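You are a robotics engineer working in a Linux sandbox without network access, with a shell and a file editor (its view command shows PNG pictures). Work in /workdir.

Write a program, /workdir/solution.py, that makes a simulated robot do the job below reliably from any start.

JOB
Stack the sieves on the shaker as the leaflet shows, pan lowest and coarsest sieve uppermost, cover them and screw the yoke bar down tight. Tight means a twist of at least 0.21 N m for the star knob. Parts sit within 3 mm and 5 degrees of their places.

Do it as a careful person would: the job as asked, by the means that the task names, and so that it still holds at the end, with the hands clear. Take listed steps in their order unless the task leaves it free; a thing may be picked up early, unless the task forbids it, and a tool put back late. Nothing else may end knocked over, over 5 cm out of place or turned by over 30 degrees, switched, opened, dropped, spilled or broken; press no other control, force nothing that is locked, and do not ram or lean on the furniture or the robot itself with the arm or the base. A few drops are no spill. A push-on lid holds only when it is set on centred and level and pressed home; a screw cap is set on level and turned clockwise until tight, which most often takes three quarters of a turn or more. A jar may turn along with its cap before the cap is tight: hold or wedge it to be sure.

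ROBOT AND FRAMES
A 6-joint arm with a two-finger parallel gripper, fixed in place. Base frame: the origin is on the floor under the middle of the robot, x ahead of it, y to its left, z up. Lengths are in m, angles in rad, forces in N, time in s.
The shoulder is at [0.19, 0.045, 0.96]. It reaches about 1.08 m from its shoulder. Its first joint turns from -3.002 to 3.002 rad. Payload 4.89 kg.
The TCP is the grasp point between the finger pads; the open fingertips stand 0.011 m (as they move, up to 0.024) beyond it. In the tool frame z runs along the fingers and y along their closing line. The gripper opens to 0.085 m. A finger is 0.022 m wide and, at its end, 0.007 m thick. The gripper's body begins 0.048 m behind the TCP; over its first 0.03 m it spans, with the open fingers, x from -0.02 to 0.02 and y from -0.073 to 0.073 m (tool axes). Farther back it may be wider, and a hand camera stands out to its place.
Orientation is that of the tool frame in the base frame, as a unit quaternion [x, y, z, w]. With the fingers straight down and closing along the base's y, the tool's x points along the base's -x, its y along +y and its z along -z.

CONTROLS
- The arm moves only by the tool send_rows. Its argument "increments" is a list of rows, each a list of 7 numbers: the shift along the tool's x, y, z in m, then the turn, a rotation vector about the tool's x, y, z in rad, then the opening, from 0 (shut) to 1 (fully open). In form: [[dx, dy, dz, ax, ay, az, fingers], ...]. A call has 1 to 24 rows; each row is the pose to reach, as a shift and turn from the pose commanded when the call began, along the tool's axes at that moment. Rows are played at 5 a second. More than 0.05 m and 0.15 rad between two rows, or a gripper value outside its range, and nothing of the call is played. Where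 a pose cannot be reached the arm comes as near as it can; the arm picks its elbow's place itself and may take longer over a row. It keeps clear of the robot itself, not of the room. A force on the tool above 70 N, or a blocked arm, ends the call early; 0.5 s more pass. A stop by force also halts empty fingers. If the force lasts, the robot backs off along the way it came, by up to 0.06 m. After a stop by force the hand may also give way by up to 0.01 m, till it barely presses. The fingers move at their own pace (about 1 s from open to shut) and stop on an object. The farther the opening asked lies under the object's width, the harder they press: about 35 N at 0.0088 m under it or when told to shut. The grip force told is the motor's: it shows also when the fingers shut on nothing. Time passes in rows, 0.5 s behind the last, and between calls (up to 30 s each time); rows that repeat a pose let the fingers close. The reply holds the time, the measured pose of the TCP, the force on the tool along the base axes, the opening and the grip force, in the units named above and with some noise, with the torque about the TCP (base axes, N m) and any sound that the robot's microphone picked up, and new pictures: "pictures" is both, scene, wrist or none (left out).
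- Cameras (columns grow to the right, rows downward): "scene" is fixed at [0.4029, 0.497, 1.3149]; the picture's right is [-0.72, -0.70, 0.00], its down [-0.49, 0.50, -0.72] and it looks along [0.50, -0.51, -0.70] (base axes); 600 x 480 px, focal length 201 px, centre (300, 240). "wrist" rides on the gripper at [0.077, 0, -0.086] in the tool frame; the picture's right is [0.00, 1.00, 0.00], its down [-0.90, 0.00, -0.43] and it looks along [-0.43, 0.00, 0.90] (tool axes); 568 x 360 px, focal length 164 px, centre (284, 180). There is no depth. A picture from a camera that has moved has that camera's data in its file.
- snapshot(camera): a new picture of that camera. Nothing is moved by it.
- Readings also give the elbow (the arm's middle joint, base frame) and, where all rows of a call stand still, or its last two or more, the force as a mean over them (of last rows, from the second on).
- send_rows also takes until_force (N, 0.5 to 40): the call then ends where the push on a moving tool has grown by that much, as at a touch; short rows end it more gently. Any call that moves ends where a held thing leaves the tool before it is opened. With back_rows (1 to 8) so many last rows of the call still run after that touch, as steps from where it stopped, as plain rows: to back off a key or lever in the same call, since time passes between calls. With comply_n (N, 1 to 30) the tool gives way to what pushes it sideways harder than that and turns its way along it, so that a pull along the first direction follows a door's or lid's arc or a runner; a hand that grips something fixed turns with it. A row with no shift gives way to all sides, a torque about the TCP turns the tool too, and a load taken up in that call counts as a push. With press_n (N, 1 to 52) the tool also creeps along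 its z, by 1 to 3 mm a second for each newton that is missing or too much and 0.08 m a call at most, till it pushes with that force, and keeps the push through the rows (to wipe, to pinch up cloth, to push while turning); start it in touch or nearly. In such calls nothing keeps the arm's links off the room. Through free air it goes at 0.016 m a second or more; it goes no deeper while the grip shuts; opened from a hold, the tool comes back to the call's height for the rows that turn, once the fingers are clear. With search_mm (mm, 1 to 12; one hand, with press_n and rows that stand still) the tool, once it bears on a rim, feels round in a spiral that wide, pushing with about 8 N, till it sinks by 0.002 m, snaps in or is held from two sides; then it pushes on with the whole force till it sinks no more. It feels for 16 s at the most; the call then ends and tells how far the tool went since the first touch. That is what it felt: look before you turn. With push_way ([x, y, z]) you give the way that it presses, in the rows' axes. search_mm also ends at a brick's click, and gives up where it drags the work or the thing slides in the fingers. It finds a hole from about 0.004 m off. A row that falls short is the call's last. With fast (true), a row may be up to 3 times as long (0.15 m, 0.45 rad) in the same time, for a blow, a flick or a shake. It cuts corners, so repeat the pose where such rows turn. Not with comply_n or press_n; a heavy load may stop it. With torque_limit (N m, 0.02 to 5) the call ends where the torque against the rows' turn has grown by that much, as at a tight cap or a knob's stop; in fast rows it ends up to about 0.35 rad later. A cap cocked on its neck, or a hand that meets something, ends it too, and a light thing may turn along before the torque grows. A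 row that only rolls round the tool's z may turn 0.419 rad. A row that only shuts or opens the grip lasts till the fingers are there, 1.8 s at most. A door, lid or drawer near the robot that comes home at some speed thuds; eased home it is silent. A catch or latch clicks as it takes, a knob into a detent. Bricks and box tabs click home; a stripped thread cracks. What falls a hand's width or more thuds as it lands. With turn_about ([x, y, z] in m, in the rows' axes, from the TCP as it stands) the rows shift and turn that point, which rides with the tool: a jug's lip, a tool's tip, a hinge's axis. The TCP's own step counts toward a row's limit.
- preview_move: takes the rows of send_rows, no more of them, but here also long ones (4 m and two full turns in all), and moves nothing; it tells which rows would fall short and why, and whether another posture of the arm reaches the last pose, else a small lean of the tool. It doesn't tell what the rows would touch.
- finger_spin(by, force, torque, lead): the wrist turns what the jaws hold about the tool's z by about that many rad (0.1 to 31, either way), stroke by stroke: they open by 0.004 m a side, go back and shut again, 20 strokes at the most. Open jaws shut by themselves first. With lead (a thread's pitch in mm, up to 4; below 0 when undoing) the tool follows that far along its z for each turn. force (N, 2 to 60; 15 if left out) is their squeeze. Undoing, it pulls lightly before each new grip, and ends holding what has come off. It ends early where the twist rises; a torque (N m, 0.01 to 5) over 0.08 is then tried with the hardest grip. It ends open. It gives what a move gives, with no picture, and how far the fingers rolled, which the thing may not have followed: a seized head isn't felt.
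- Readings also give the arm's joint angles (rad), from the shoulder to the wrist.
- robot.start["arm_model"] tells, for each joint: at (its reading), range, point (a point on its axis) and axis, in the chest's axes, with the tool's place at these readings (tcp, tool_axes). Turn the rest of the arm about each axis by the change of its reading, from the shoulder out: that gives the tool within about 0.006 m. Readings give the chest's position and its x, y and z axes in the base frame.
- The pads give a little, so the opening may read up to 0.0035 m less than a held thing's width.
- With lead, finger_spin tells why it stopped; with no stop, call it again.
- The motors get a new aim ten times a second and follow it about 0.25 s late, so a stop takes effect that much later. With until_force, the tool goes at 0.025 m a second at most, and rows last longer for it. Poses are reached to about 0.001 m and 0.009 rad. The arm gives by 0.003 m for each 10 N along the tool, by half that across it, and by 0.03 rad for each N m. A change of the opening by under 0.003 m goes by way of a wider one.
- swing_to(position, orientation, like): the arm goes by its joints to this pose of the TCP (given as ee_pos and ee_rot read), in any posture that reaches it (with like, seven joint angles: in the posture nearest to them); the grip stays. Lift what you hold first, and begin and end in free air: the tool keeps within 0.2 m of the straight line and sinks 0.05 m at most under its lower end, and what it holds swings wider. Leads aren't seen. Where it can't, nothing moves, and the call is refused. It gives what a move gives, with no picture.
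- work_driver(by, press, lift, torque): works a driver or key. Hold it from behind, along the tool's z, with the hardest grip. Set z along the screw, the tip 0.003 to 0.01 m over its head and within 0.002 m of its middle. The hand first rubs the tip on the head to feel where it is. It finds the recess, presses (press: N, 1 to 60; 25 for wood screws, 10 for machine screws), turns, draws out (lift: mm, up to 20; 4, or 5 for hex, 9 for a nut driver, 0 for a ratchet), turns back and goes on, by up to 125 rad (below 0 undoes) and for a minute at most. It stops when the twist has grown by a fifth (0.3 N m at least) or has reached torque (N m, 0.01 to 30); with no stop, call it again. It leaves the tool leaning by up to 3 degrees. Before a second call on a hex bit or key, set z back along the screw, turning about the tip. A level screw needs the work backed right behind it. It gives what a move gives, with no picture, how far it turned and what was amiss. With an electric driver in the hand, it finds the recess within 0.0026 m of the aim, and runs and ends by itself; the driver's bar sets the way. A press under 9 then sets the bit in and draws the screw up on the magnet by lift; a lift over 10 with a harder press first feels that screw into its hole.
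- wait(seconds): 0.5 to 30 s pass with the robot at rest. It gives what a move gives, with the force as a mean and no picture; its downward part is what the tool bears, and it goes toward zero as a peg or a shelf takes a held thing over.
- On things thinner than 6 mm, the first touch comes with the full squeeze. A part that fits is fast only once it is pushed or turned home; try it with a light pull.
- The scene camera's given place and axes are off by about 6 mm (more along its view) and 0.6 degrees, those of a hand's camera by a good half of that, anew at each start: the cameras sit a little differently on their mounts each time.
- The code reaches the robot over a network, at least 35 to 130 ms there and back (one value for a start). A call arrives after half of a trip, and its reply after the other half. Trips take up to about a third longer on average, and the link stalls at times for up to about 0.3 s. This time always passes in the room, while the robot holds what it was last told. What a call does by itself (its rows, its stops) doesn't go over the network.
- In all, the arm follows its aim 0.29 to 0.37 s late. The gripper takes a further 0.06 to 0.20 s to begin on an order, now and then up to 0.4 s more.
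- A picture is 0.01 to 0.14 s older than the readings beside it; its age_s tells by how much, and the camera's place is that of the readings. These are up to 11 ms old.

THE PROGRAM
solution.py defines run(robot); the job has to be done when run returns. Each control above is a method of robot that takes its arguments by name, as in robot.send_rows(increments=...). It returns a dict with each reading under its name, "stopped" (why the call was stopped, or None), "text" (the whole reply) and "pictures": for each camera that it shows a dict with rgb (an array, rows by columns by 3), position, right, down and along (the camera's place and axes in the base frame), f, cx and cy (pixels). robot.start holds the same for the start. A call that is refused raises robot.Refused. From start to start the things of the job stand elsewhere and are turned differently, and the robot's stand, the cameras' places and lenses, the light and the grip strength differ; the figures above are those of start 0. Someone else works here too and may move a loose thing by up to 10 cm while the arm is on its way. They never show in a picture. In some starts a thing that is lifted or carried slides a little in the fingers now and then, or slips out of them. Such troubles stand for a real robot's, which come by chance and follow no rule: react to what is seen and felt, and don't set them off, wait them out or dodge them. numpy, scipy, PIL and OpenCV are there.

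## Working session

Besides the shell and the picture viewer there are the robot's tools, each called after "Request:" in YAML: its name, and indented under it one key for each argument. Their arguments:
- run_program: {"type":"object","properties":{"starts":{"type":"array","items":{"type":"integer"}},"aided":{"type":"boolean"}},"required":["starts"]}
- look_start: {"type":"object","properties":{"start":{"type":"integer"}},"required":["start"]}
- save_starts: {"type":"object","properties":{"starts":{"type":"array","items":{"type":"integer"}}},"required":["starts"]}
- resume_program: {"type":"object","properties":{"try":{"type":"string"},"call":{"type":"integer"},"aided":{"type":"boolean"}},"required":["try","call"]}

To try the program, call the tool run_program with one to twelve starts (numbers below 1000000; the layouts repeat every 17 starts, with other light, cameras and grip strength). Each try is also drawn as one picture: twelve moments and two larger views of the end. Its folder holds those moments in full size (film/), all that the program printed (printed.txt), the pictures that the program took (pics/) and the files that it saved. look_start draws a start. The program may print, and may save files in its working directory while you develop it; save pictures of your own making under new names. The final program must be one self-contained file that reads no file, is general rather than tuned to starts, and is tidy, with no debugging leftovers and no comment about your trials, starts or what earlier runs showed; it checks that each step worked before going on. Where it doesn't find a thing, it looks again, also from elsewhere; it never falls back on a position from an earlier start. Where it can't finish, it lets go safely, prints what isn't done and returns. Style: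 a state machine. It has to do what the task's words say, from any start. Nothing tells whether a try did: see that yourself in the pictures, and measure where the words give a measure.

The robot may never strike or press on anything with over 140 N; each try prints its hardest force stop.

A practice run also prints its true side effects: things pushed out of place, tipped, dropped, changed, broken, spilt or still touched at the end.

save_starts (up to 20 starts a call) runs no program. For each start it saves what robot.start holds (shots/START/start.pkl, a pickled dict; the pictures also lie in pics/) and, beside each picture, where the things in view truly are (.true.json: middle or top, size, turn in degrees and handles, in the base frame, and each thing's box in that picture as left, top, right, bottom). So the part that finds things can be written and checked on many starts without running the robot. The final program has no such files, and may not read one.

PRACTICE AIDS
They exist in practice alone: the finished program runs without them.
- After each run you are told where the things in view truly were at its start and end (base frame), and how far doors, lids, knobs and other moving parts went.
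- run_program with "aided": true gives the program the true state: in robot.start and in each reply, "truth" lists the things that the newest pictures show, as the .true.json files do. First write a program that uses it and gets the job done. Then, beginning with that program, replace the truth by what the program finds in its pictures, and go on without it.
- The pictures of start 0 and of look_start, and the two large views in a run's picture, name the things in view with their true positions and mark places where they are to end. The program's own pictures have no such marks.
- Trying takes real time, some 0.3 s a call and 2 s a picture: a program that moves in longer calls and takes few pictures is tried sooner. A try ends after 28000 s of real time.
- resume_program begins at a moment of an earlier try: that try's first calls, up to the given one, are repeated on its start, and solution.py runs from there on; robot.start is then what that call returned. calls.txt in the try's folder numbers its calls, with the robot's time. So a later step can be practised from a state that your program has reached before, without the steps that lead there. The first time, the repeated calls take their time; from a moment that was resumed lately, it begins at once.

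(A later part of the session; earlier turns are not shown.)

View /workdir/viz/m_scene0.png

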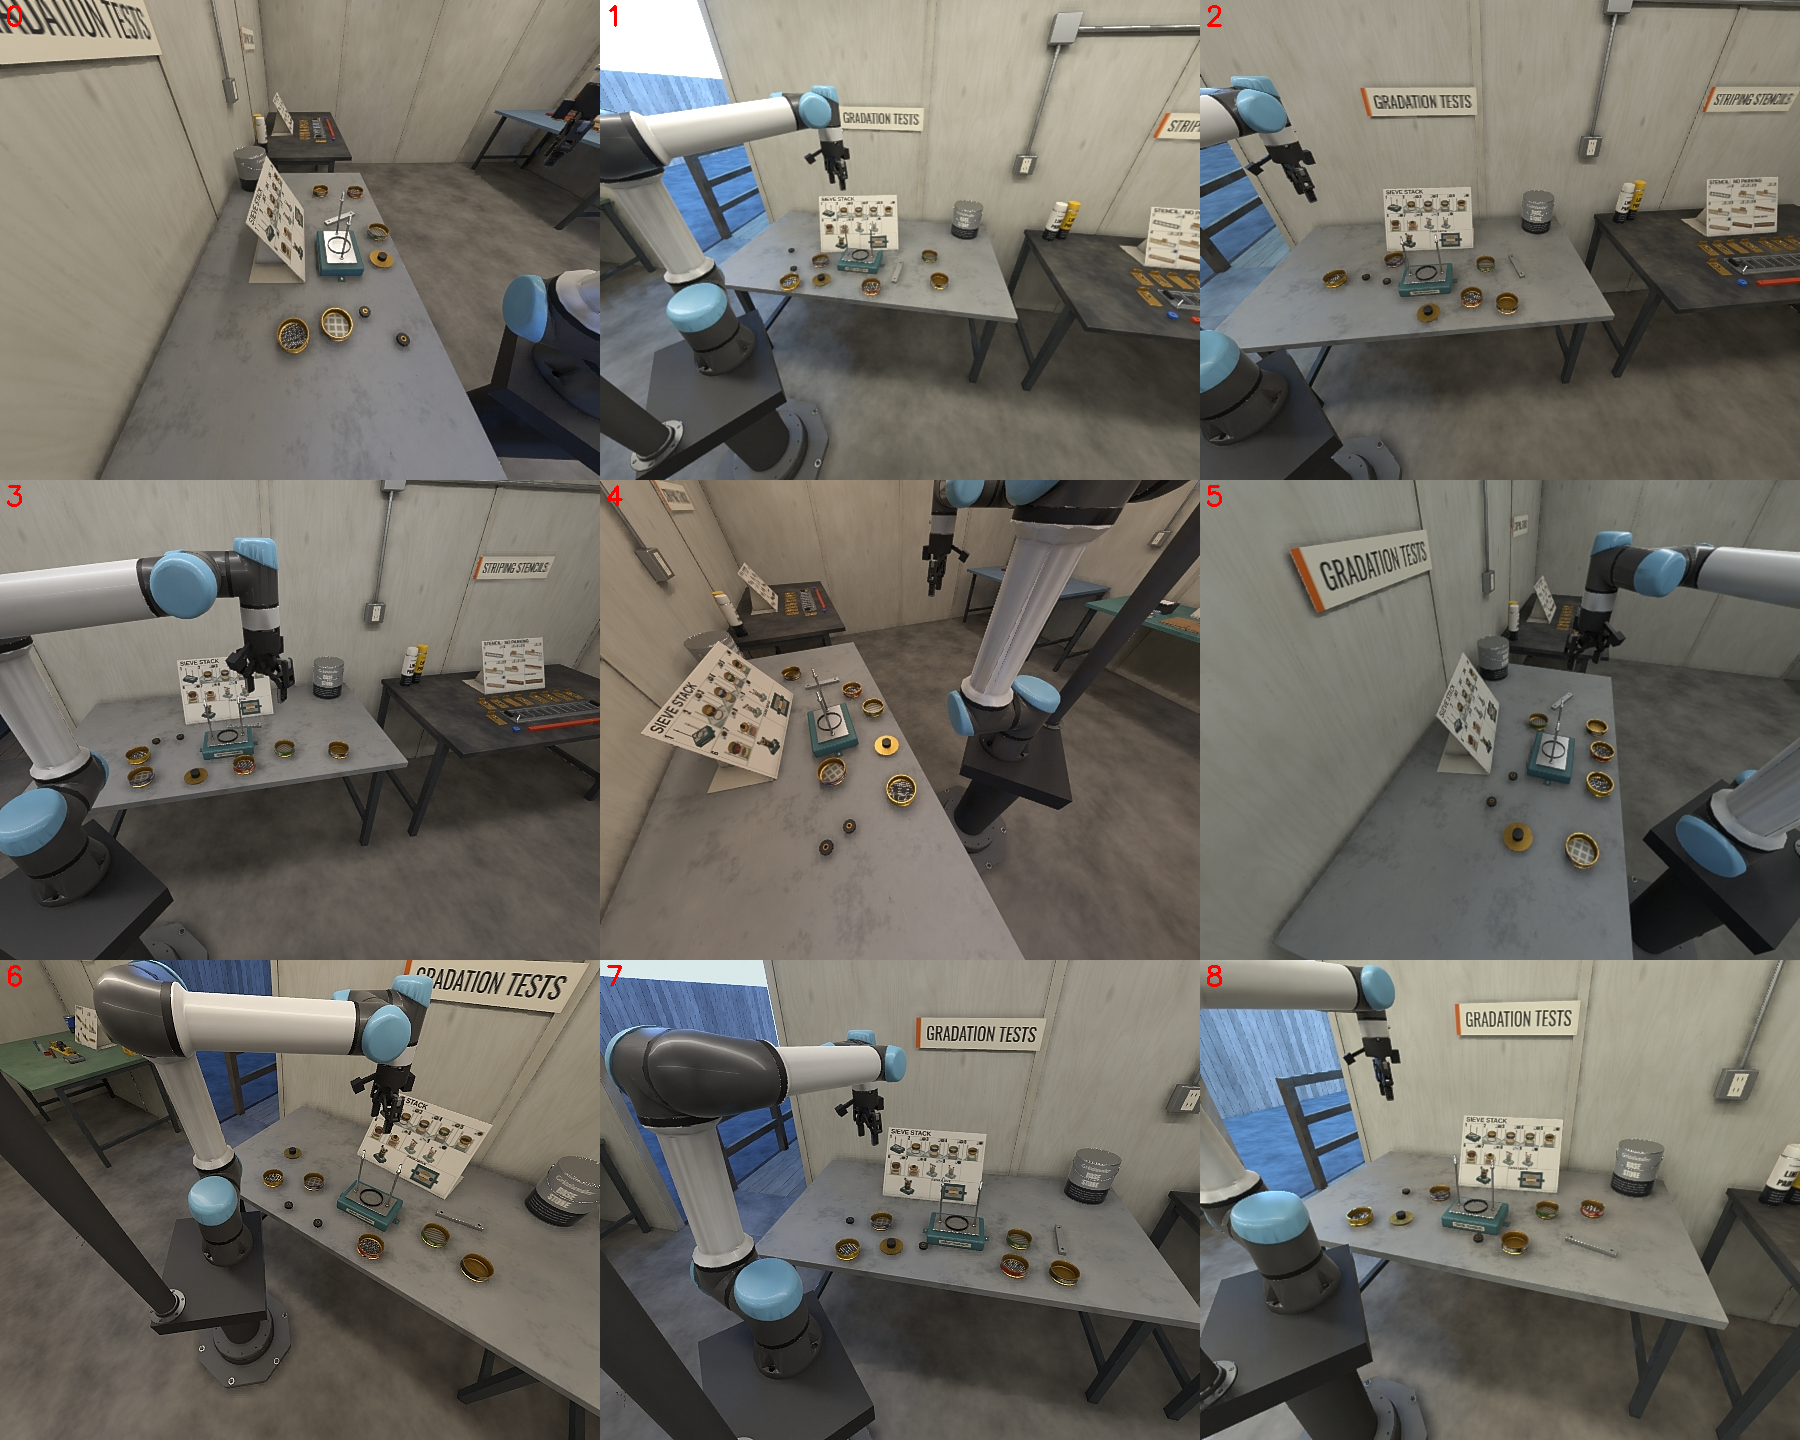

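View /workdir/viz/m_scene1.png

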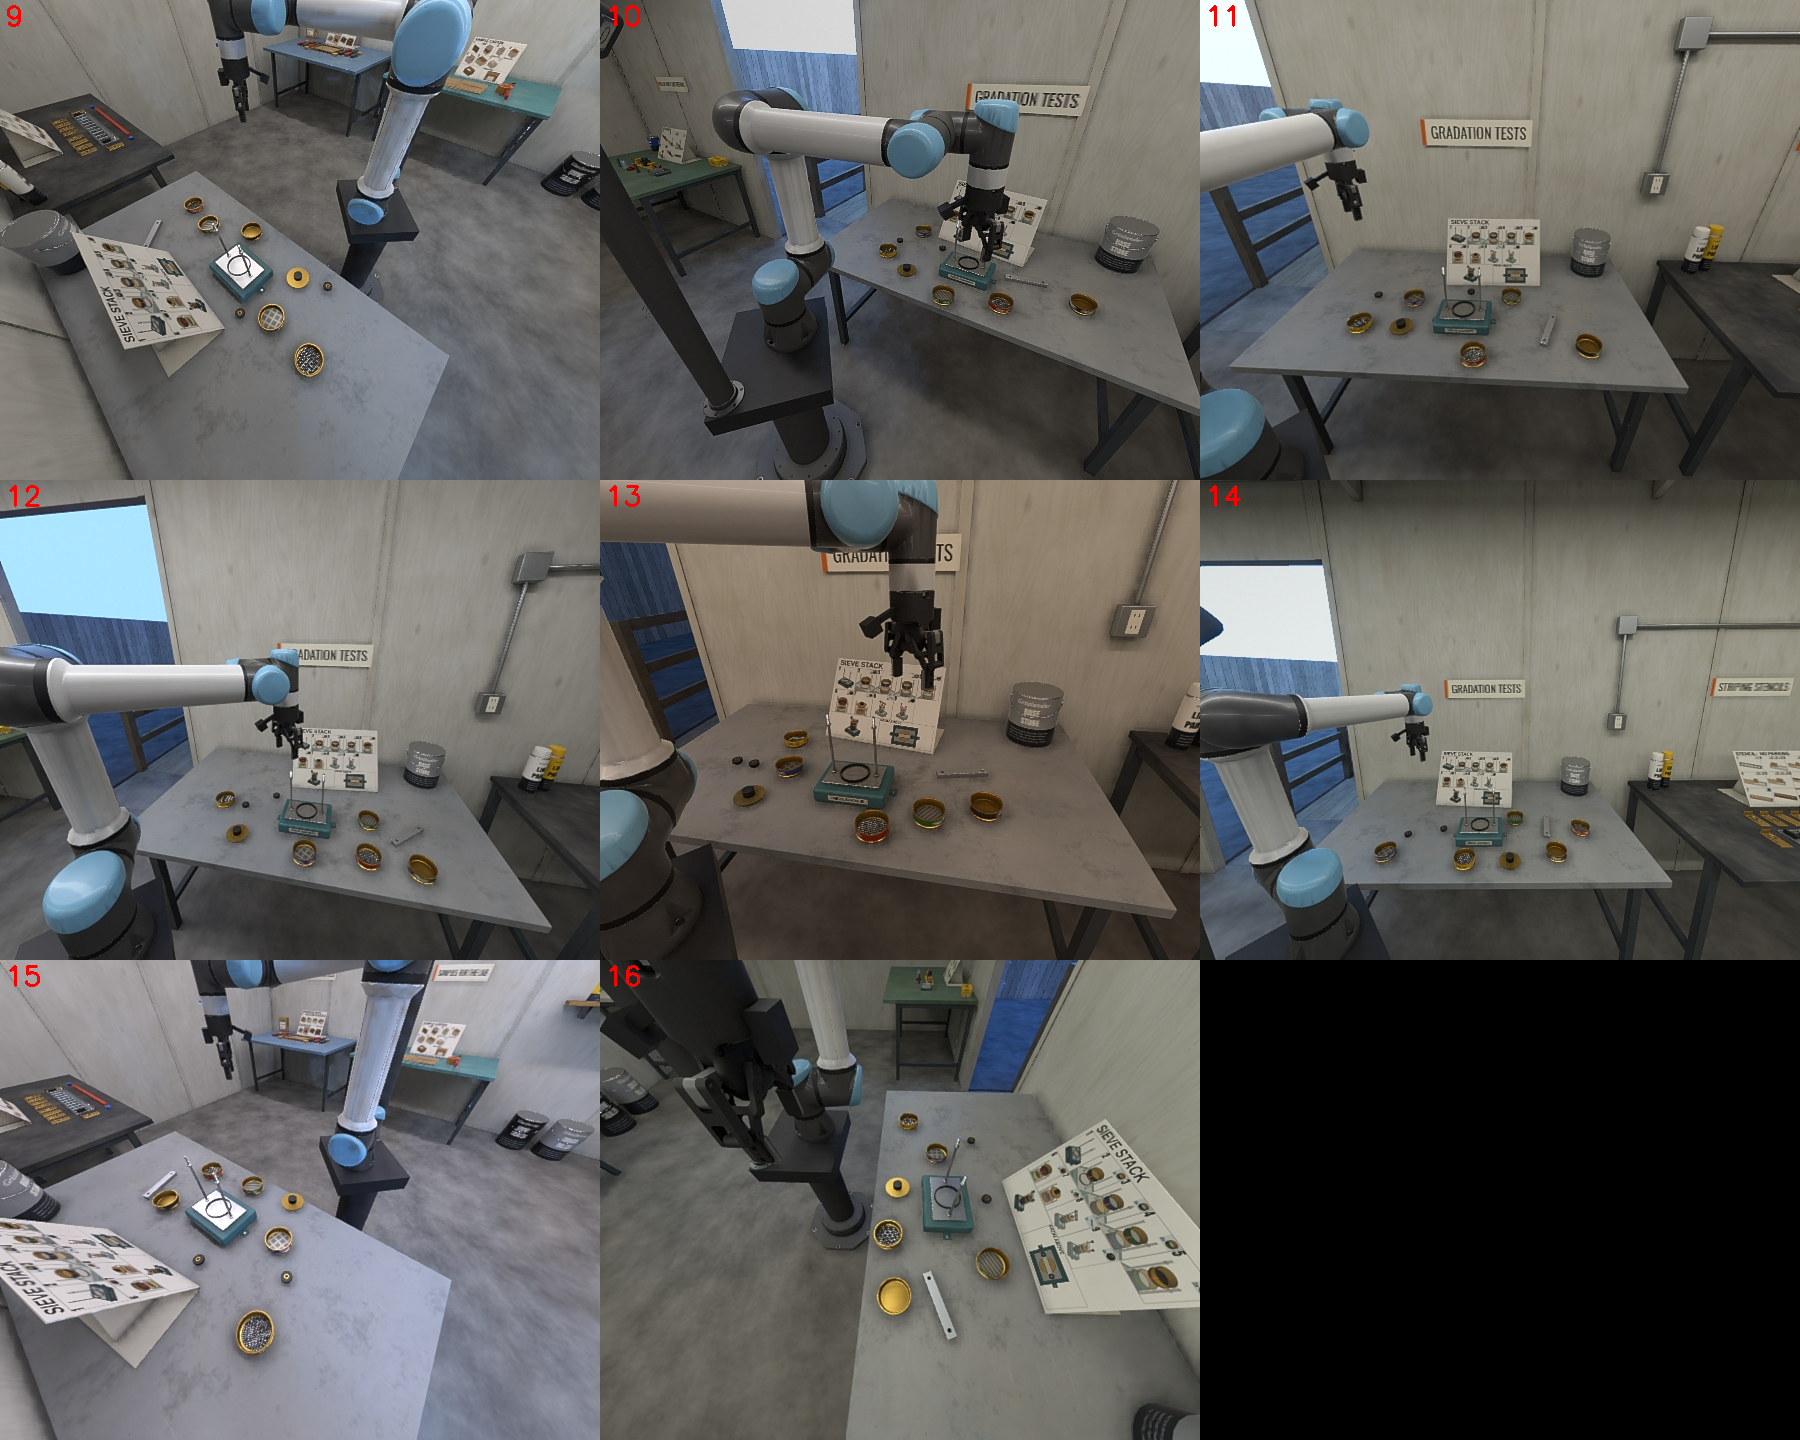

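View /workdir/viz/m_wrist0.png

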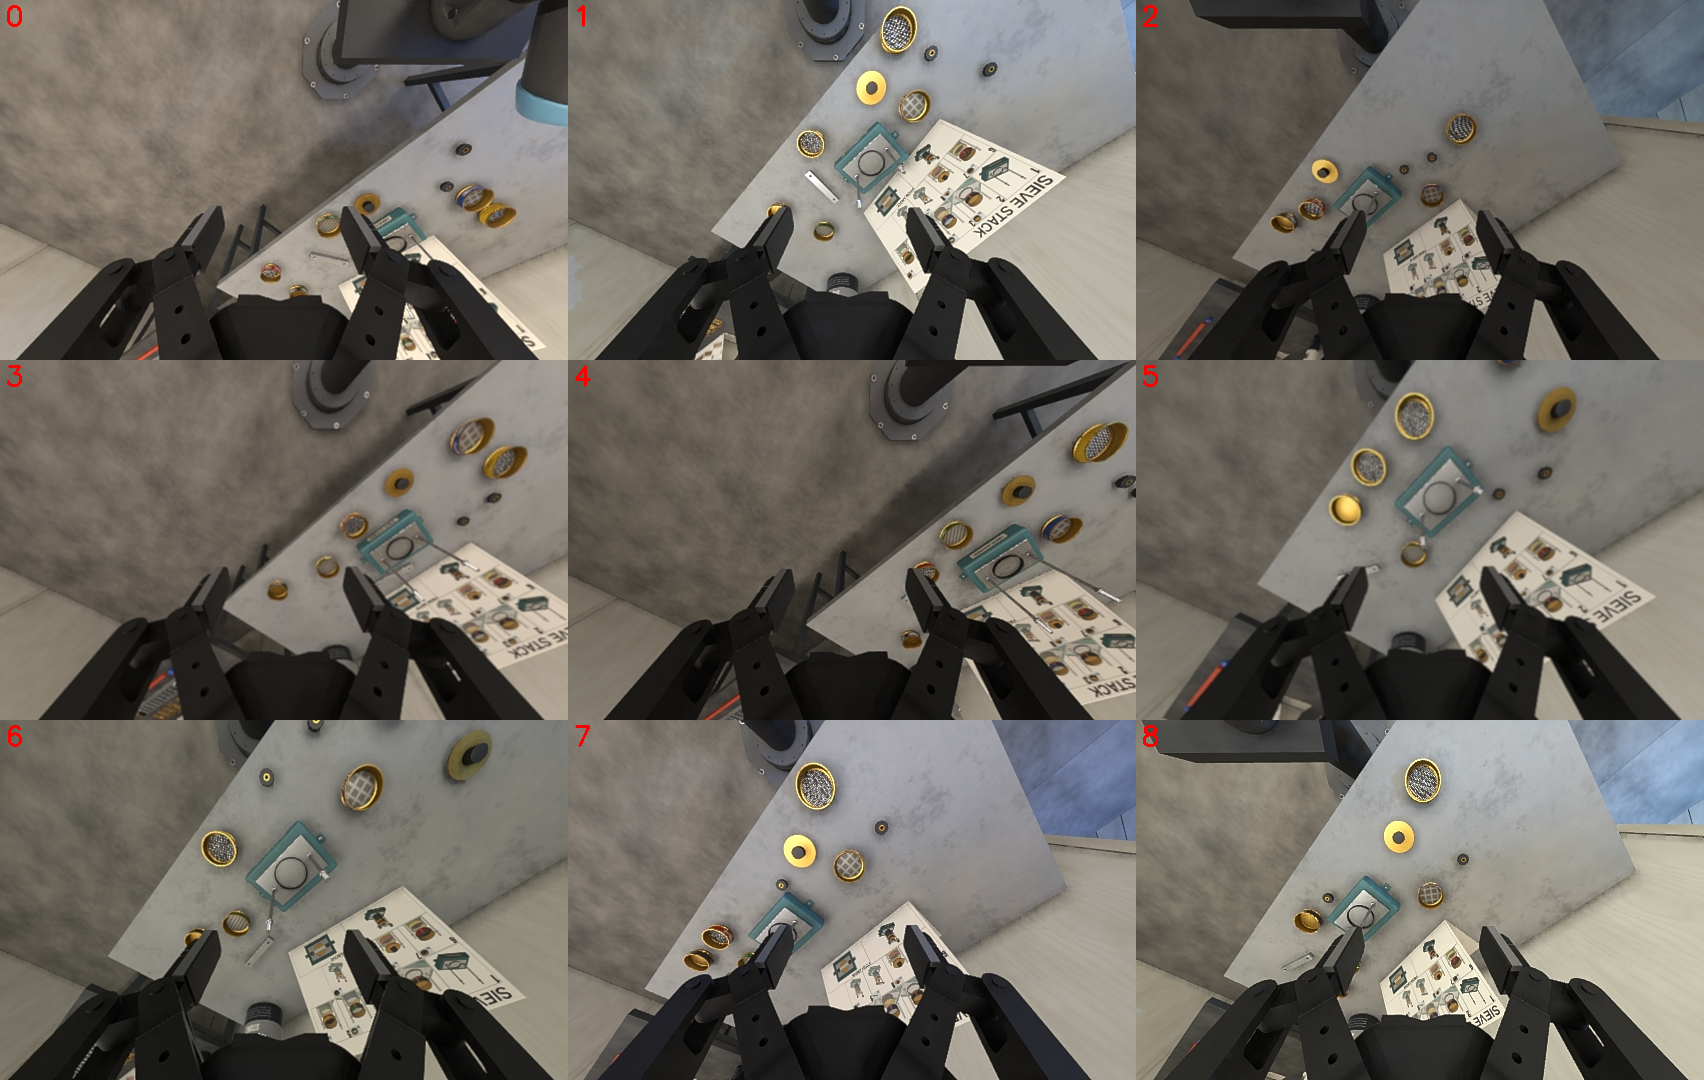

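```bash
cd /workdir; cat > dev/geo.py <<'E'
import pickle, numpy as np, cv2, json
def ray(p,u,v):
    d=np.array(p['along'])+np.array(p['right'])*(u-p['cx'])/p['f']+np.array(p['down'])*(v-p['cy'])/p['f']
    return d/np.linalg.norm(d)
def onz(p,u,v,z):
    d=ray(p,u,v); o=np.array(p['position']); return o+d*(z-o[2])/d[2]
def proj(p,X):
    d=np.asarray(X)-np.array(p['position']); z=d@np.array(p['along'])
    return np.stack([p['cx']+p['f']*(d@np.array(p['right']))/z,p['cy']+p['f']*(d@np.array(p['down']))/z],-1)
def tri(obs):
    A=np.zeros((3,3));b=np.zeros(3)
    for p,u,v in obs:
        d=ray(p,u,v);M=np.eye(3)-np.outer(d,d);A+=M;b+=M@np.array(p['position'])
    return np.linalg.solve(A,b)
def load(path):
    p=json.load(open(path[:-4]+'.json')); p['rgb']=cv2.imread(path)[:,:,::-1].copy()
    for k in ('position','right','down','along'): p[k]=np.array(p[k])
    return p
E
python3 -c "
import sys; sys.path.insert(0,'dev')
from geo import *
d=pickle.load(open('shots/1/start.pkl','rb'))
w=d['pictures']['wrist']; s=d['pictures']['scene']
print(tri([(w,303,162),(s,259,256)]))
print('leaf TL',tri([(w,497,177),(s,220,196)]))
print('leaf BL',tri([(w,372,119),(s,221,250)]))
print('leaf BR',tri([(w,296,212),(s,298,249)]))
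"

```

```text
[0.61176579 0.20521015 0.81639465]
leaf TL [0.55847865 0.47864669 1.04792502]
leaf BL [0.49235149 0.39982841 0.78795146]
leaf BR [0.82905592 0.19236045 0.77535584]
```

```bash
cd /workdir; cat > dev/base.py <<'E'
import numpy as np, cv2, pickle
from scipy.spatial.transform import Rotation as Rot
def down(yaw):
    """tool x (camera side) points along yaw"""
    c,s=np.cos(yaw),np.sin(yaw)
    return np.array([[c,s,0],[s,-c,0],[0,0,-1.]])
class Arm:
    def __init__(s,robot):
        s.robot=robot; s.take(robot.start); s.g=1.0
    def take(s,r):
        s.r=r; s.p=np.array(r['ee_pos']); s.R=Rot.from_quat(r['ee_rot']).as_matrix(); return r
    def go(s,p,R=None,g=None,step=0.04,turn=0.12,hold=1,**kw):
        if R is None: R=s.R
        if g is not None: s.g=g
        p=np.array(p,float)
        while True:
            d=s.R.T@(p-s.p); w=Rot.from_matrix(s.R.T@R).as_rotvec()
            n=max(1,int(np.ceil(max(np.linalg.norm(d)/step,np.linalg.norm(w)/turn))))
            m=min(n,22)
            rows=[[*(d*k/n),*(w*k/n),s.g] for k in range(1,m+1)]
            last=m==n
            if last: rows+= [rows[-1]]*hold
            r=s.take(s.robot.send_rows(increments=[[float(x) for x in q] for q in rows],**(kw if last else {})))
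            if r['stopped'] or last:
                if r['stopped']: print('STOP',r['stopped'])
                return r
def lookpose(target,dist,az,tilt):
    """camera looks at target from azimuth az (direction from target to camera), tilt from vertical"""
    a=np.array([np.cos(az),np.sin(az),0]); along=-a*np.sin(tilt)-np.array([0,0,np.cos(tilt)])
    right=np.array([np.sin(az),-np.cos(az),0]); dn=np.cross(along,right)
    C=np.stack([right,dn,along],1)
    Ct=np.array([[0,1,0],[-0.903,0,-0.4296],[-0.4296,0,0.903]]).T
    R=Rot.from_matrix(C@Ct.T).as_matrix()
    return np.array(target)-along*dist-R@np.array([0.077,0,-0.086]),R
E
cat dev/base.py > solution.py; cat >> solution.py <<'E'
def run(robot):
    a=Arm(robot)
    print(robot.start.get('truth'))
    az=np.radians(180+58)
    L=np.array([0.69,0.335,0.915])
    # leaflet
    p,R=lookpose(L+[0,0,0.03],0.25,az,np.radians(45)); print(p)
    r=a.go(p,R,pictures='both'); print(r['text'])
    u=np.array([np.sin(az),-np.cos(az),0])
    for off in (0.09,-0.09):
        p,R=lookpose(L+[0,0,0.06]+u*off,0.17,az,np.radians(55)); print(p)
        r=a.go(p,R,pictures='wrist')
    a.go([0.55,0.12,1.12],down(az))
    S=np.array([0.612,0.205,0.85])
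    r=a.go([0.59,0.17,1.04],down(az),pictures='wrist')
    p,R=lookpose(S,0.22,az,np.radians(60)); print(p)
    a.go([p[0],p[1],1.04],R)
    r=a.go(p,R,pictures='wrist')
    a.go([p[0],p[1],1.04],R)
    T=robot.start['truth']
    for t in T:
        c=np.array(t['centre'])
        a.go([a.p[0],a.p[1],1.06])
        a.go([c[0],c[1],1.06],down(az))
        r=a.go([c[0],c[1],0.81],down(az),pictures='wrist')
        print(t['name'],r['ee_pos'],r['force'])
    a.go([a.p[0],a.p[1],1.06])
E
```

```text
(no output)
```

Request:
run_program:
  starts: [1]
  aided: true

```text
start 1: the program ran to its end; ended at 85 s after 36 calls; force stops 0; side effects: none; picture: runs/003_start1/film.png
truly, at the start (base frame, m): catch pan middle [0.85, -0.13, 0.757], turned -96.0 degrees; dust sieve middle [0.473, 0.332, 0.757], turned -41.0 degrees; sand sieve middle [0.945, 0.036, 0.757], turned 54.0 degrees; grit sieve middle [0.304, 0.262, 0.757], turned -104.0 degrees; gravel sieve middle [0.581, 0.021, 0.757], turned -52.0 degrees; sieve cover middle [0.426, 0.204, 0.755], turned -121.0 degrees; yoke bar middle [0.744, 0.044, 0.748], turned 40.0 degrees; star knob middle [0.345, 0.357, 0.749], turned 25.0 degrees; star knob middle [0.38, 0.525, 0.749], turned -45.0 degrees
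truly, at the end (base frame, m): catch pan middle [0.85, -0.13, 0.757], turned -96.0 degrees; dust sieve middle [0.473, 0.332, 0.757], turned -41.0 degrees; sand sieve middle [0.899, -0.017, 0.757], turned 55.0 degrees; grit sieve middle [0.304, 0.262, 0.757], turned -104.0 degrees; gravel sieve middle [0.581, 0.021, 0.757], turned -52.0 degrees; sieve cover middle [0.426, 0.204, 0.755], turned -121.0 degrees; yoke bar middle [0.744, 0.044, 0.748], turned 40.0 degrees; star knob middle [0.345, 0.357, 0.749], turned 25.0 degrees; star knob middle [0.38, 0.525, 0.749], turned -45.0 degrees; leaflet middle [0.736, 0.39, 0.873], turned -32.0 degrees
': [0.85, -0.13, 0.757], 'size': [0.084, 0.084, 0.033], 'yaw': -96.0, 'tilt': 0, 'foot_top_z': [0.74, 0.773], 'handles': [[0.81, -0.126, 0.765]]}, {'name': 'dust sieve', 'centre': [0.473, 0.332, 0.757], 'size': [0.084, 0.084, 0.033], 'yaw': -41.0, 'tilt': 0, 'foot_top_z': [0.74, 0.773], 'handles': [[0.446, 0.302, 0.765]]}, {'name': 'sand sieve', 'centre': [0.945, 0.036, 0.757], 'size': [0.084, 0.084, 0.033], 'yaw': 54.0, 'tilt': 0, 'foot_top_z': [0.74, 0.773], 'handles': [[0.977, 0.012, 0.765]]}, {'name': 'grit sieve', 'centre': [0.304, 0.262, 0.757], 'size': [0.084, 0.084, 0.033], 'yaw': -104.0, 'tilt': 0, 'foot_top_z': [0.74, 0.773], 'handles': [[0.266, 0.272, 0.765]]}, {'name': 'gravel sieve', 'centre': [0.581, 0.021, 0.757], 'size': [0.084, 0.084, 0.033], 'yaw': -52.0, 'tilt': 0, 'foot_top_z': [0.74, 0.773], 'handles': [[0.55, -0.004, 0.765]]}, {'name': 'sieve cover', 'centre': [0.426, 0.204, 0.755], 'size': [0.084, 0.084, 0.031], 'yaw': -121.0, 'tilt': 0, 'foot_top_z': [0.74, 0.771], 'handles': [[0.426, 0.204, 0.762]]}, {'name': 'yoke bar', 'centre': [0.744, 0.044, 0.748], 'size': [0.156, 0.024, 0.016], 'yaw': 40.0, 'tilt':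 0, 'foot_top_z': [0.74, 0.756]}, {'name': 'star knob', 'centre': [0.345, 0.357, 0.749], 'size': [0.032, 0.032, 0.018], 'yaw': 25.0, 'tilt': 0, 'foot_top_z': [0.74, 0.758]}, {'name': 'star knob', 'centre': [0.38, 0.525, 0.749], 'size': [0.032, 0.032, 0.018], 'yaw': -45.0, 'tilt': 0, 'foot_top_z': [0.74, 0.758]}]
[0.6500279  0.27103127 1.06651406]
clock: 2.7
ee_pos: [0.6505, 0.2712, 1.0652]
ee_rot: [-0.478, 0.862, 0.082, 0.149]
force: [-0.4, 0.0, 0.4]
moment: [-0.01, -0.01, -0.01]
opening: 0.0851
grasp_force: 0.1
joint angles: [0.122, 0.22, 0.0, 1.62, 2.059, 1.307, -0.86]
elbow: [0.1522, 0.0183, 1.3718]
joints allow a turn about the tool's z of: [3.84, -2.094]
chest position: [0.0001, 0.0003, 0.9601]
chest axes: [[1.0, 0.0, 0.0], [0.0, 1.0, 0.0], [0.0, 0.0, 1.0]]
[0.59785593 0.35737585 1.0356835 ]
[0.75050459 0.26199038 1.0356835 ]
[0.57049158 0.13857264 0.93285071]
catch pan [0.8471, -0.1333, 0.8073] [0.3, 0.9, -0.3]
dust sieve [0.4741, 0.332, 0.8125] [0.1, -0.1, -1.0]
sand sieve [0.9434, 0.0384, 0.8118] [0.3, 0.4, 0.1]
grit sieve [0.303, 0.2608, 0.809] [-0.3, 0.7, -0.5]
gravel sieve [0.5783, 0.0212, 0.8091] [-0.2, 0.0, 0.3]
sieve cover [0.4254, 0.2056, 0.8096] [-0.3, -0.1, 0.3]
yoke bar [0.7447, 0.0455, 0.8123] [0.4, 0.3, 0.7]
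star knob [0.3488, 0.3553, 0.8106] [-1.1, 0.0, 0.6]
star knob [0.3813, 0.5216, 0.8075] [-0.3, -0.5, -0.6]
```

```bash
cd /workdir; ls runs/003_start1 runs/003_start1/pics; head -20 runs/003_start1/calls.txt | cut -c1-250; cat > dev/tile.py <<'E'
import sys,cv2,numpy as np
out=sys.argv[1]; cols=int(sys.argv[2]); sc=float(sys.argv[3]); fs=sys.argv[4:]
ims=[]
for f in fs:
    im=cv2.imread(f); im=cv2.resize(im,None,fx=sc,fy=sc,interpolation=cv2.INTER_CUBIC if sc>=1 else cv2.INTER_AREA)
    cv2.putText(im,f.split('/')[-1][:-4],(4,16),0,0.55,(0,0,255),2); ims.append(im)
H=max(i.shape[0] for i in ims);W=max(i.shape[1] for i in ims)
ims=[cv2.copyMakeBorder(i,0,H-i.shape[0],0,W-i.shape[1],0) for i in ims]
while len(ims)%cols: ims.append(ims[0]*0)
cv2.imwrite(out,np.vstack([np.hstack(ims[i:i+cols]) for i in range(0,len(ims),cols)]))
E
F=(runs/003_start1/pics/*wrist.png); echo ${F[@]}; python3 dev/tile.py viz/a.png 2 1.7 ${F[@]:1:4};  python3 dev/tile.py viz/b.png 3 1.1 ${F[@]:5:12}
```

```text
runs/003_start1:
calls.txt
film
film.png
pics
printed.txt
solution.py

runs/003_start1/pics:
000_scene.json
000_scene.png
000_wrist.json
000_wrist.png
001_scene.json
001_scene.png
001_wrist.json
001_wrist.png
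002_wrist.json
002_wrist.png
003_wrist.json
003_wrist.png
006_wrist.json
006_wrist.png
008_wrist.json
008_wrist.png
014_wrist.json
014_wrist.png
018_wrist.json
018_wrist.png
022_wrist.json
022_wrist.png
026_wrist.json
026_wrist.png
030_wrist.json
030_wrist.png
034_wrist.json
034_wrist.png
038_wrist.json
038_wrist.png
042_wrist.json
042_wrist.png
046_wrist.json
046_wrist.png
1 2.7 s send_rows
2 4.2 s send_rows
3 6.2 s send_rows
4 8.4 s send_rows
5 9.9 s send_rows
6 12.0 s send_rows
7 13.5 s send_rows
8 15.0 s send_rows
9 16.1 s send_rows
10 19.0 s send_rows
11 21.2 s send_rows
12 23.5 s send_rows
13 27.4 s send_rows
14 29.7 s send_rows
15 32.0 s send_rows
16 35.6 s send_rows
17 37.9 s send_rows
18 39.8 s send_rows
19 44.5 s send_rows
20 46.8 s send_rows
runs/003_start1/pics/000_wrist.png runs/003_start1/pics/001_wrist.png runs/003_start1/pics/002_wrist.png runs/003_start1/pics/003_wrist.png runs/003_start1/pics/006_wrist.png runs/003_start1/pics/008_wrist.png runs/003_start1/pics/014_wrist.png runs/003_start1/pics/018_wrist.png runs/003_start1/pics/022_wrist.png runs/003_start1/pics/026_wrist.png runs/003_start1/pics/030_wrist.png runs/003_start1/pics/034_wrist.png runs/003_start1/pics/038_wrist.png runs/003_start1/pics/042_wrist.png runs/003_start1/pics/046_wrist.png
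```

View /workdir/viz/a.png

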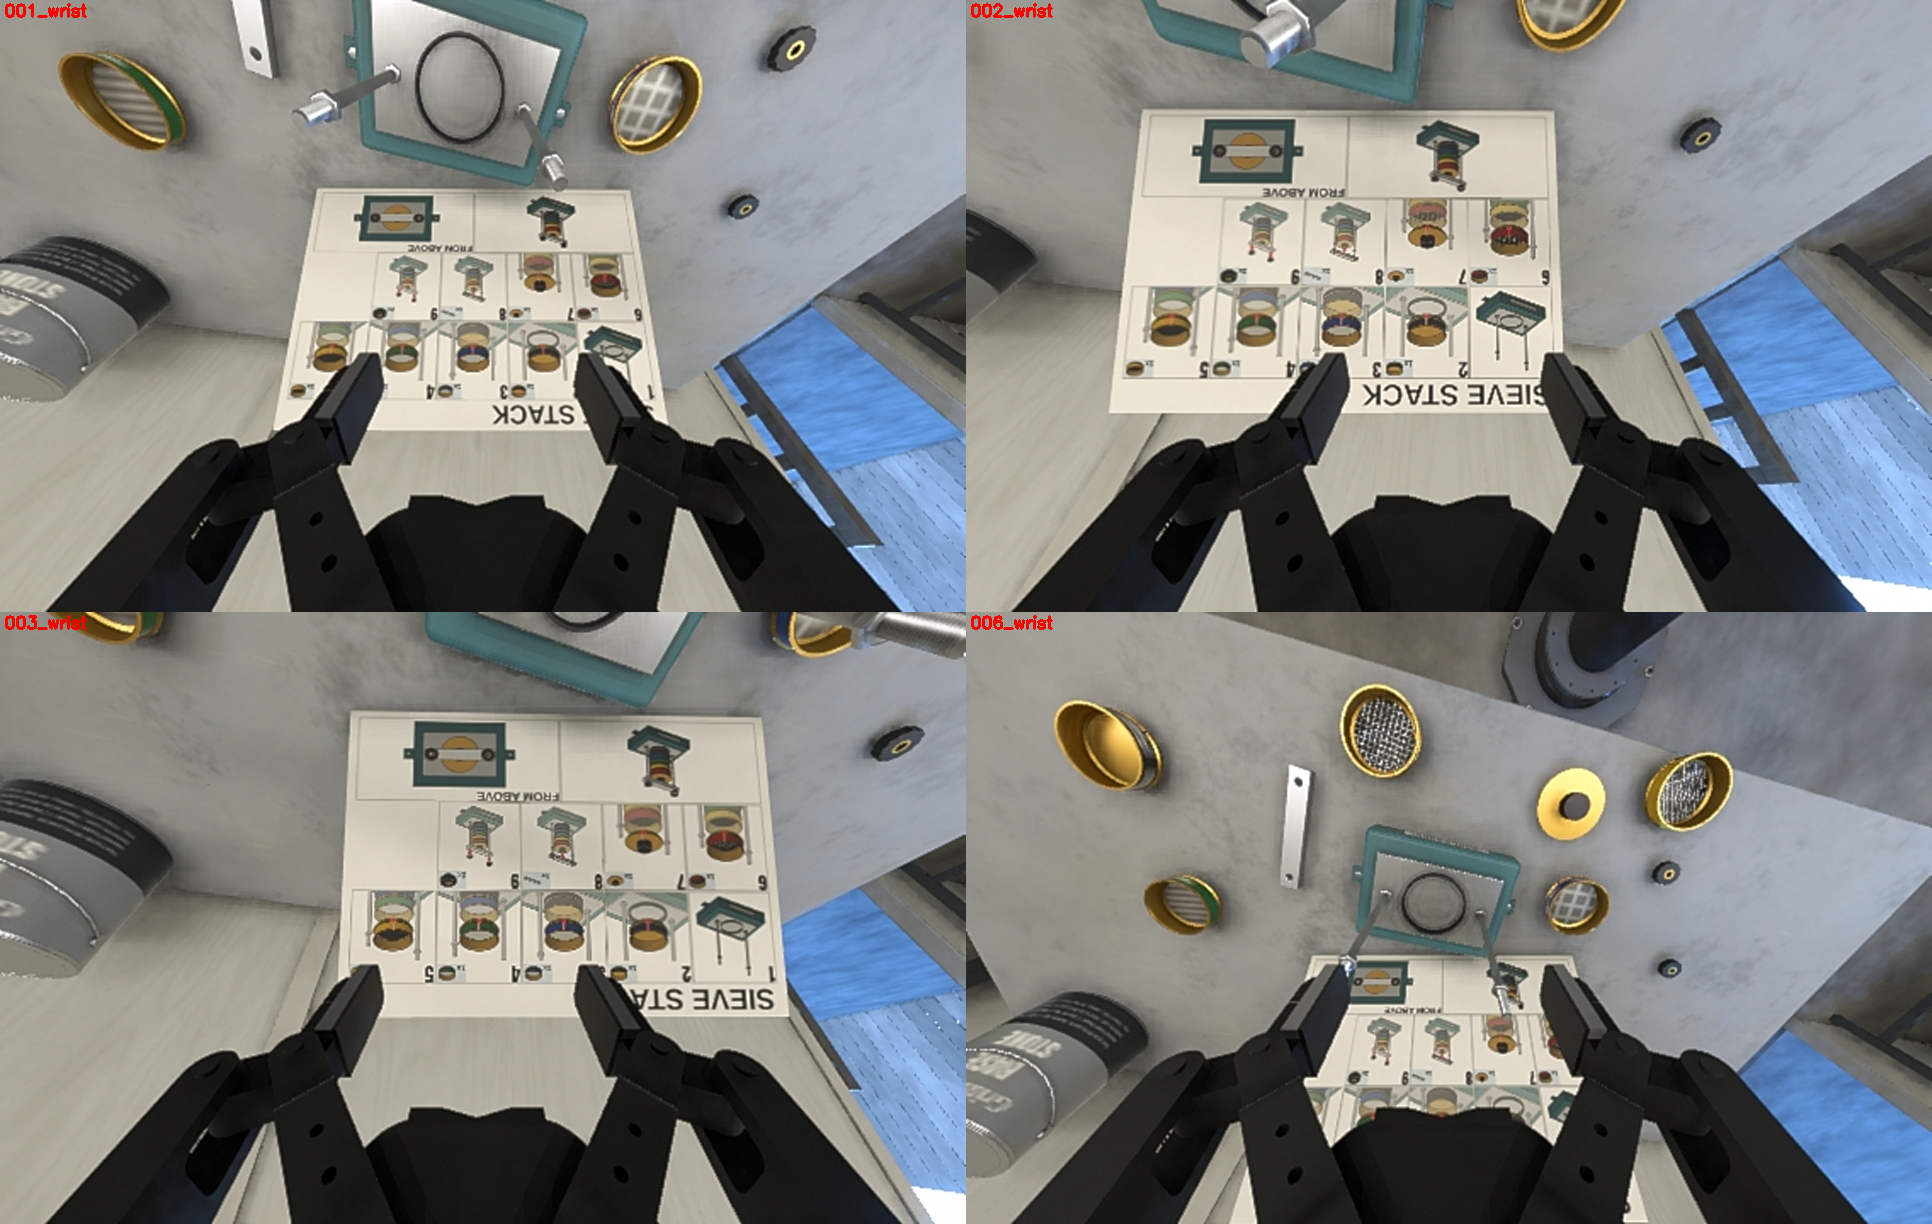

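View /workdir/viz/b.png

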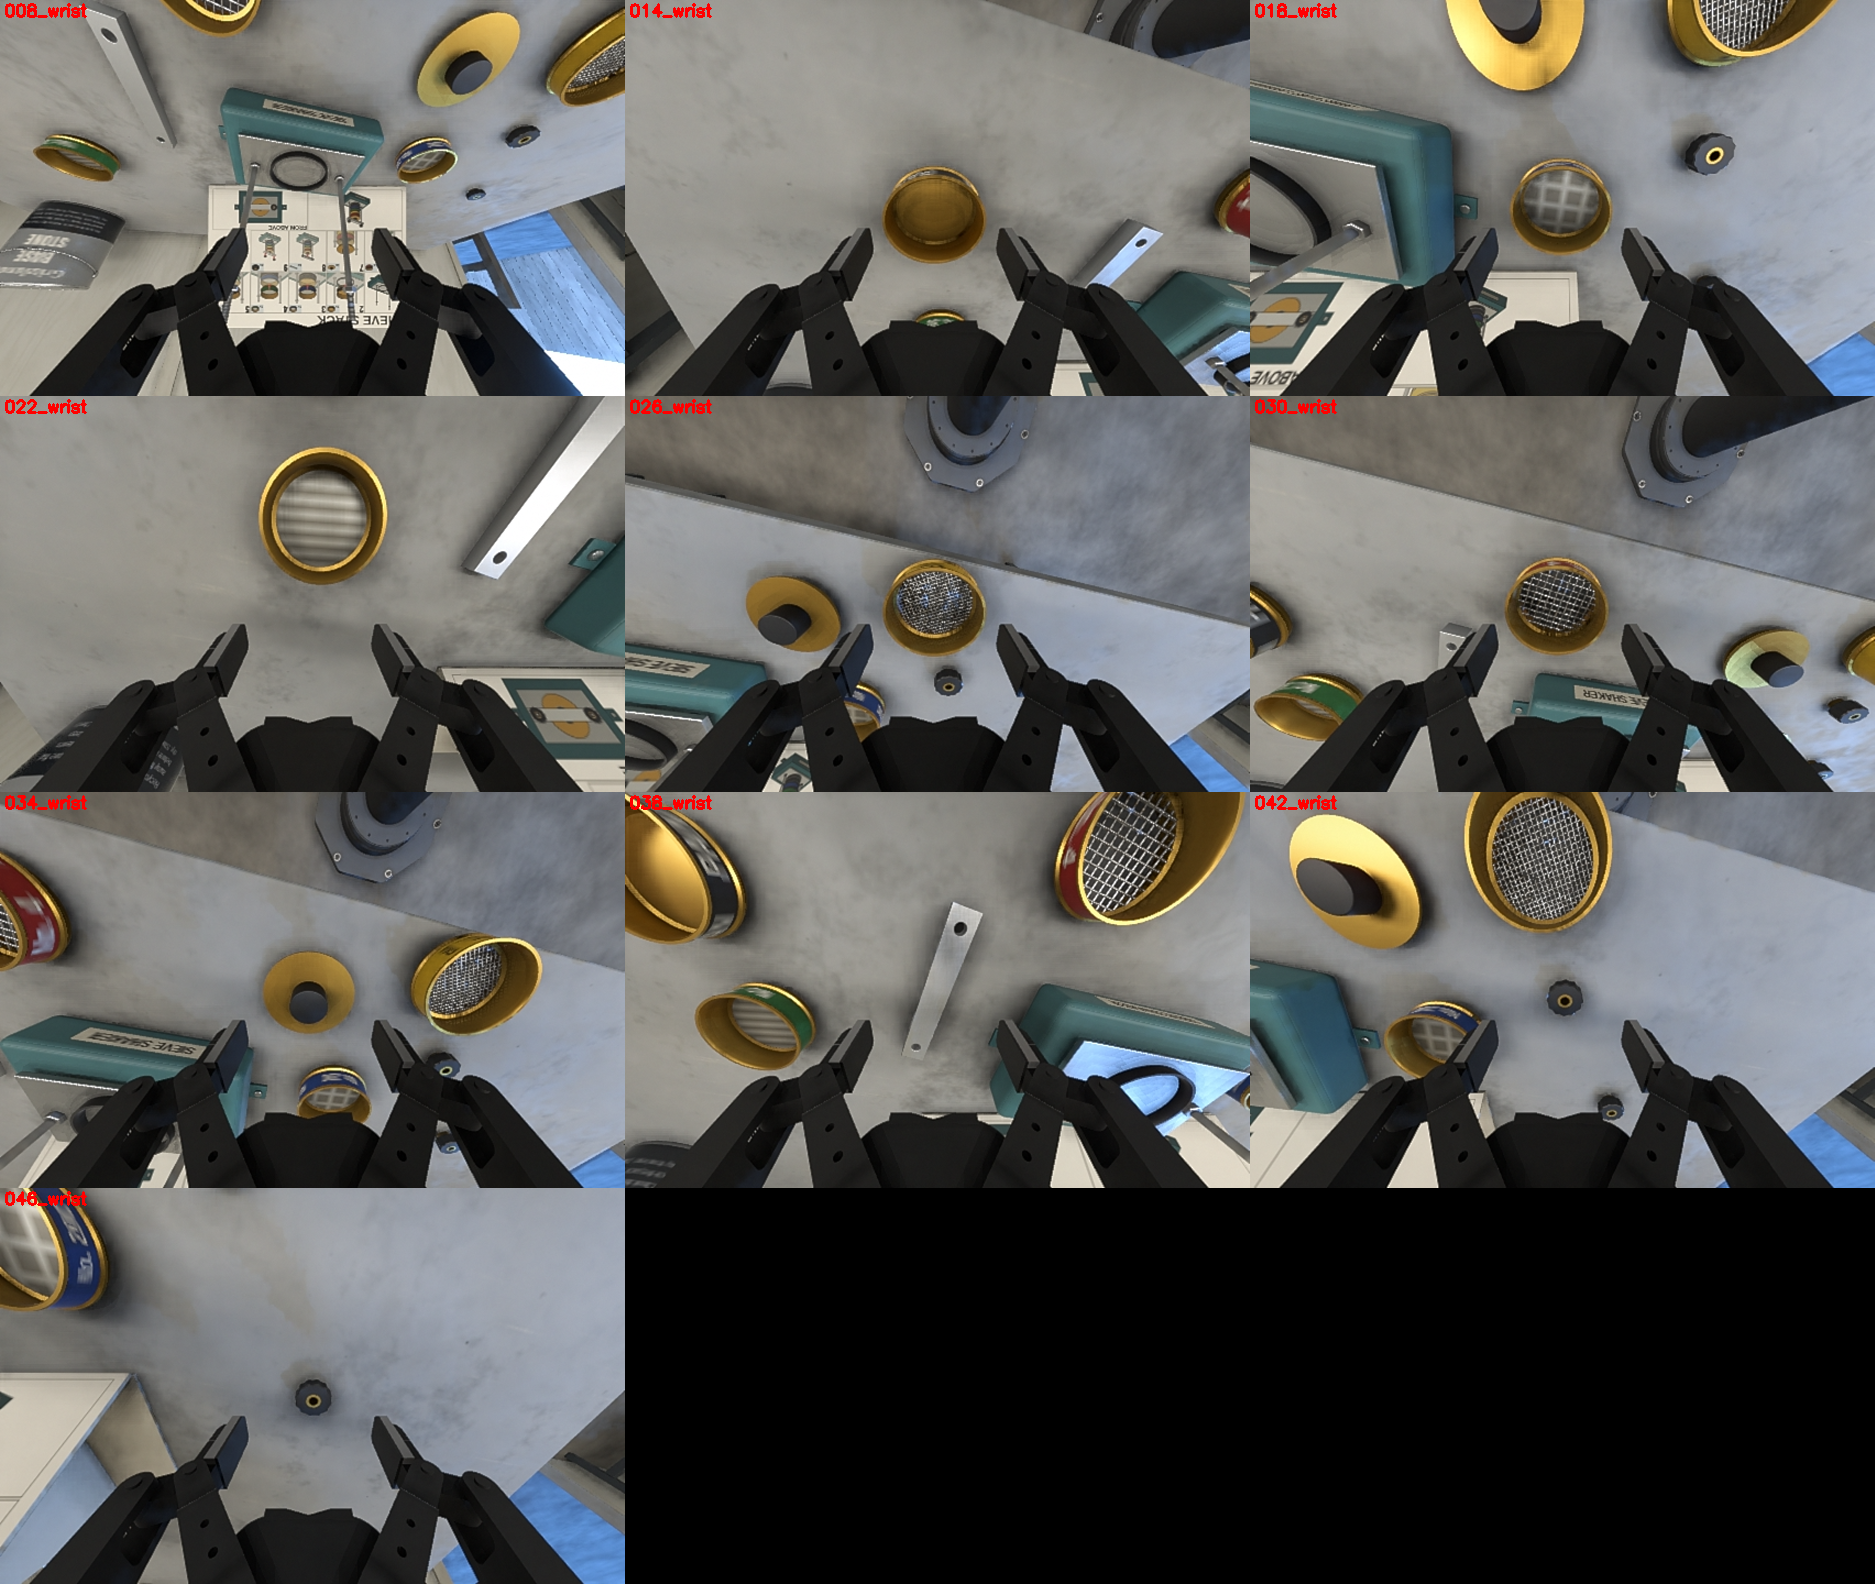

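```bash
cd /workdir; python3 -c "
import cv2,numpy as np
im=cv2.imread('runs/003_start1/pics/003_wrist.png')[50:245,190:470][::-1,::-1]
a=cv2.resize(im,None,fx=5,fy=5,interpolation=cv2.INTER_LANCZOS4)
cv2.imwrite('viz/a.png',a)
im=cv2.imread('runs/003_start1/pics/001_wrist.png')[0:125,160:360]
a=cv2.resize(im,None,fx=6,fy=6,interpolation=cv2.INTER_CUBIC)
im=cv2.imread('runs/003_start1/pics/006_wrist.png')[115:240,160:360]
b=cv2.resize(im,None,fx=6,fy=6,interpolation=cv2.INTER_CUBIC)
cv2.imwrite('viz/b.png',np.vstack([a,b]))
"
```

```text
(no output)
```

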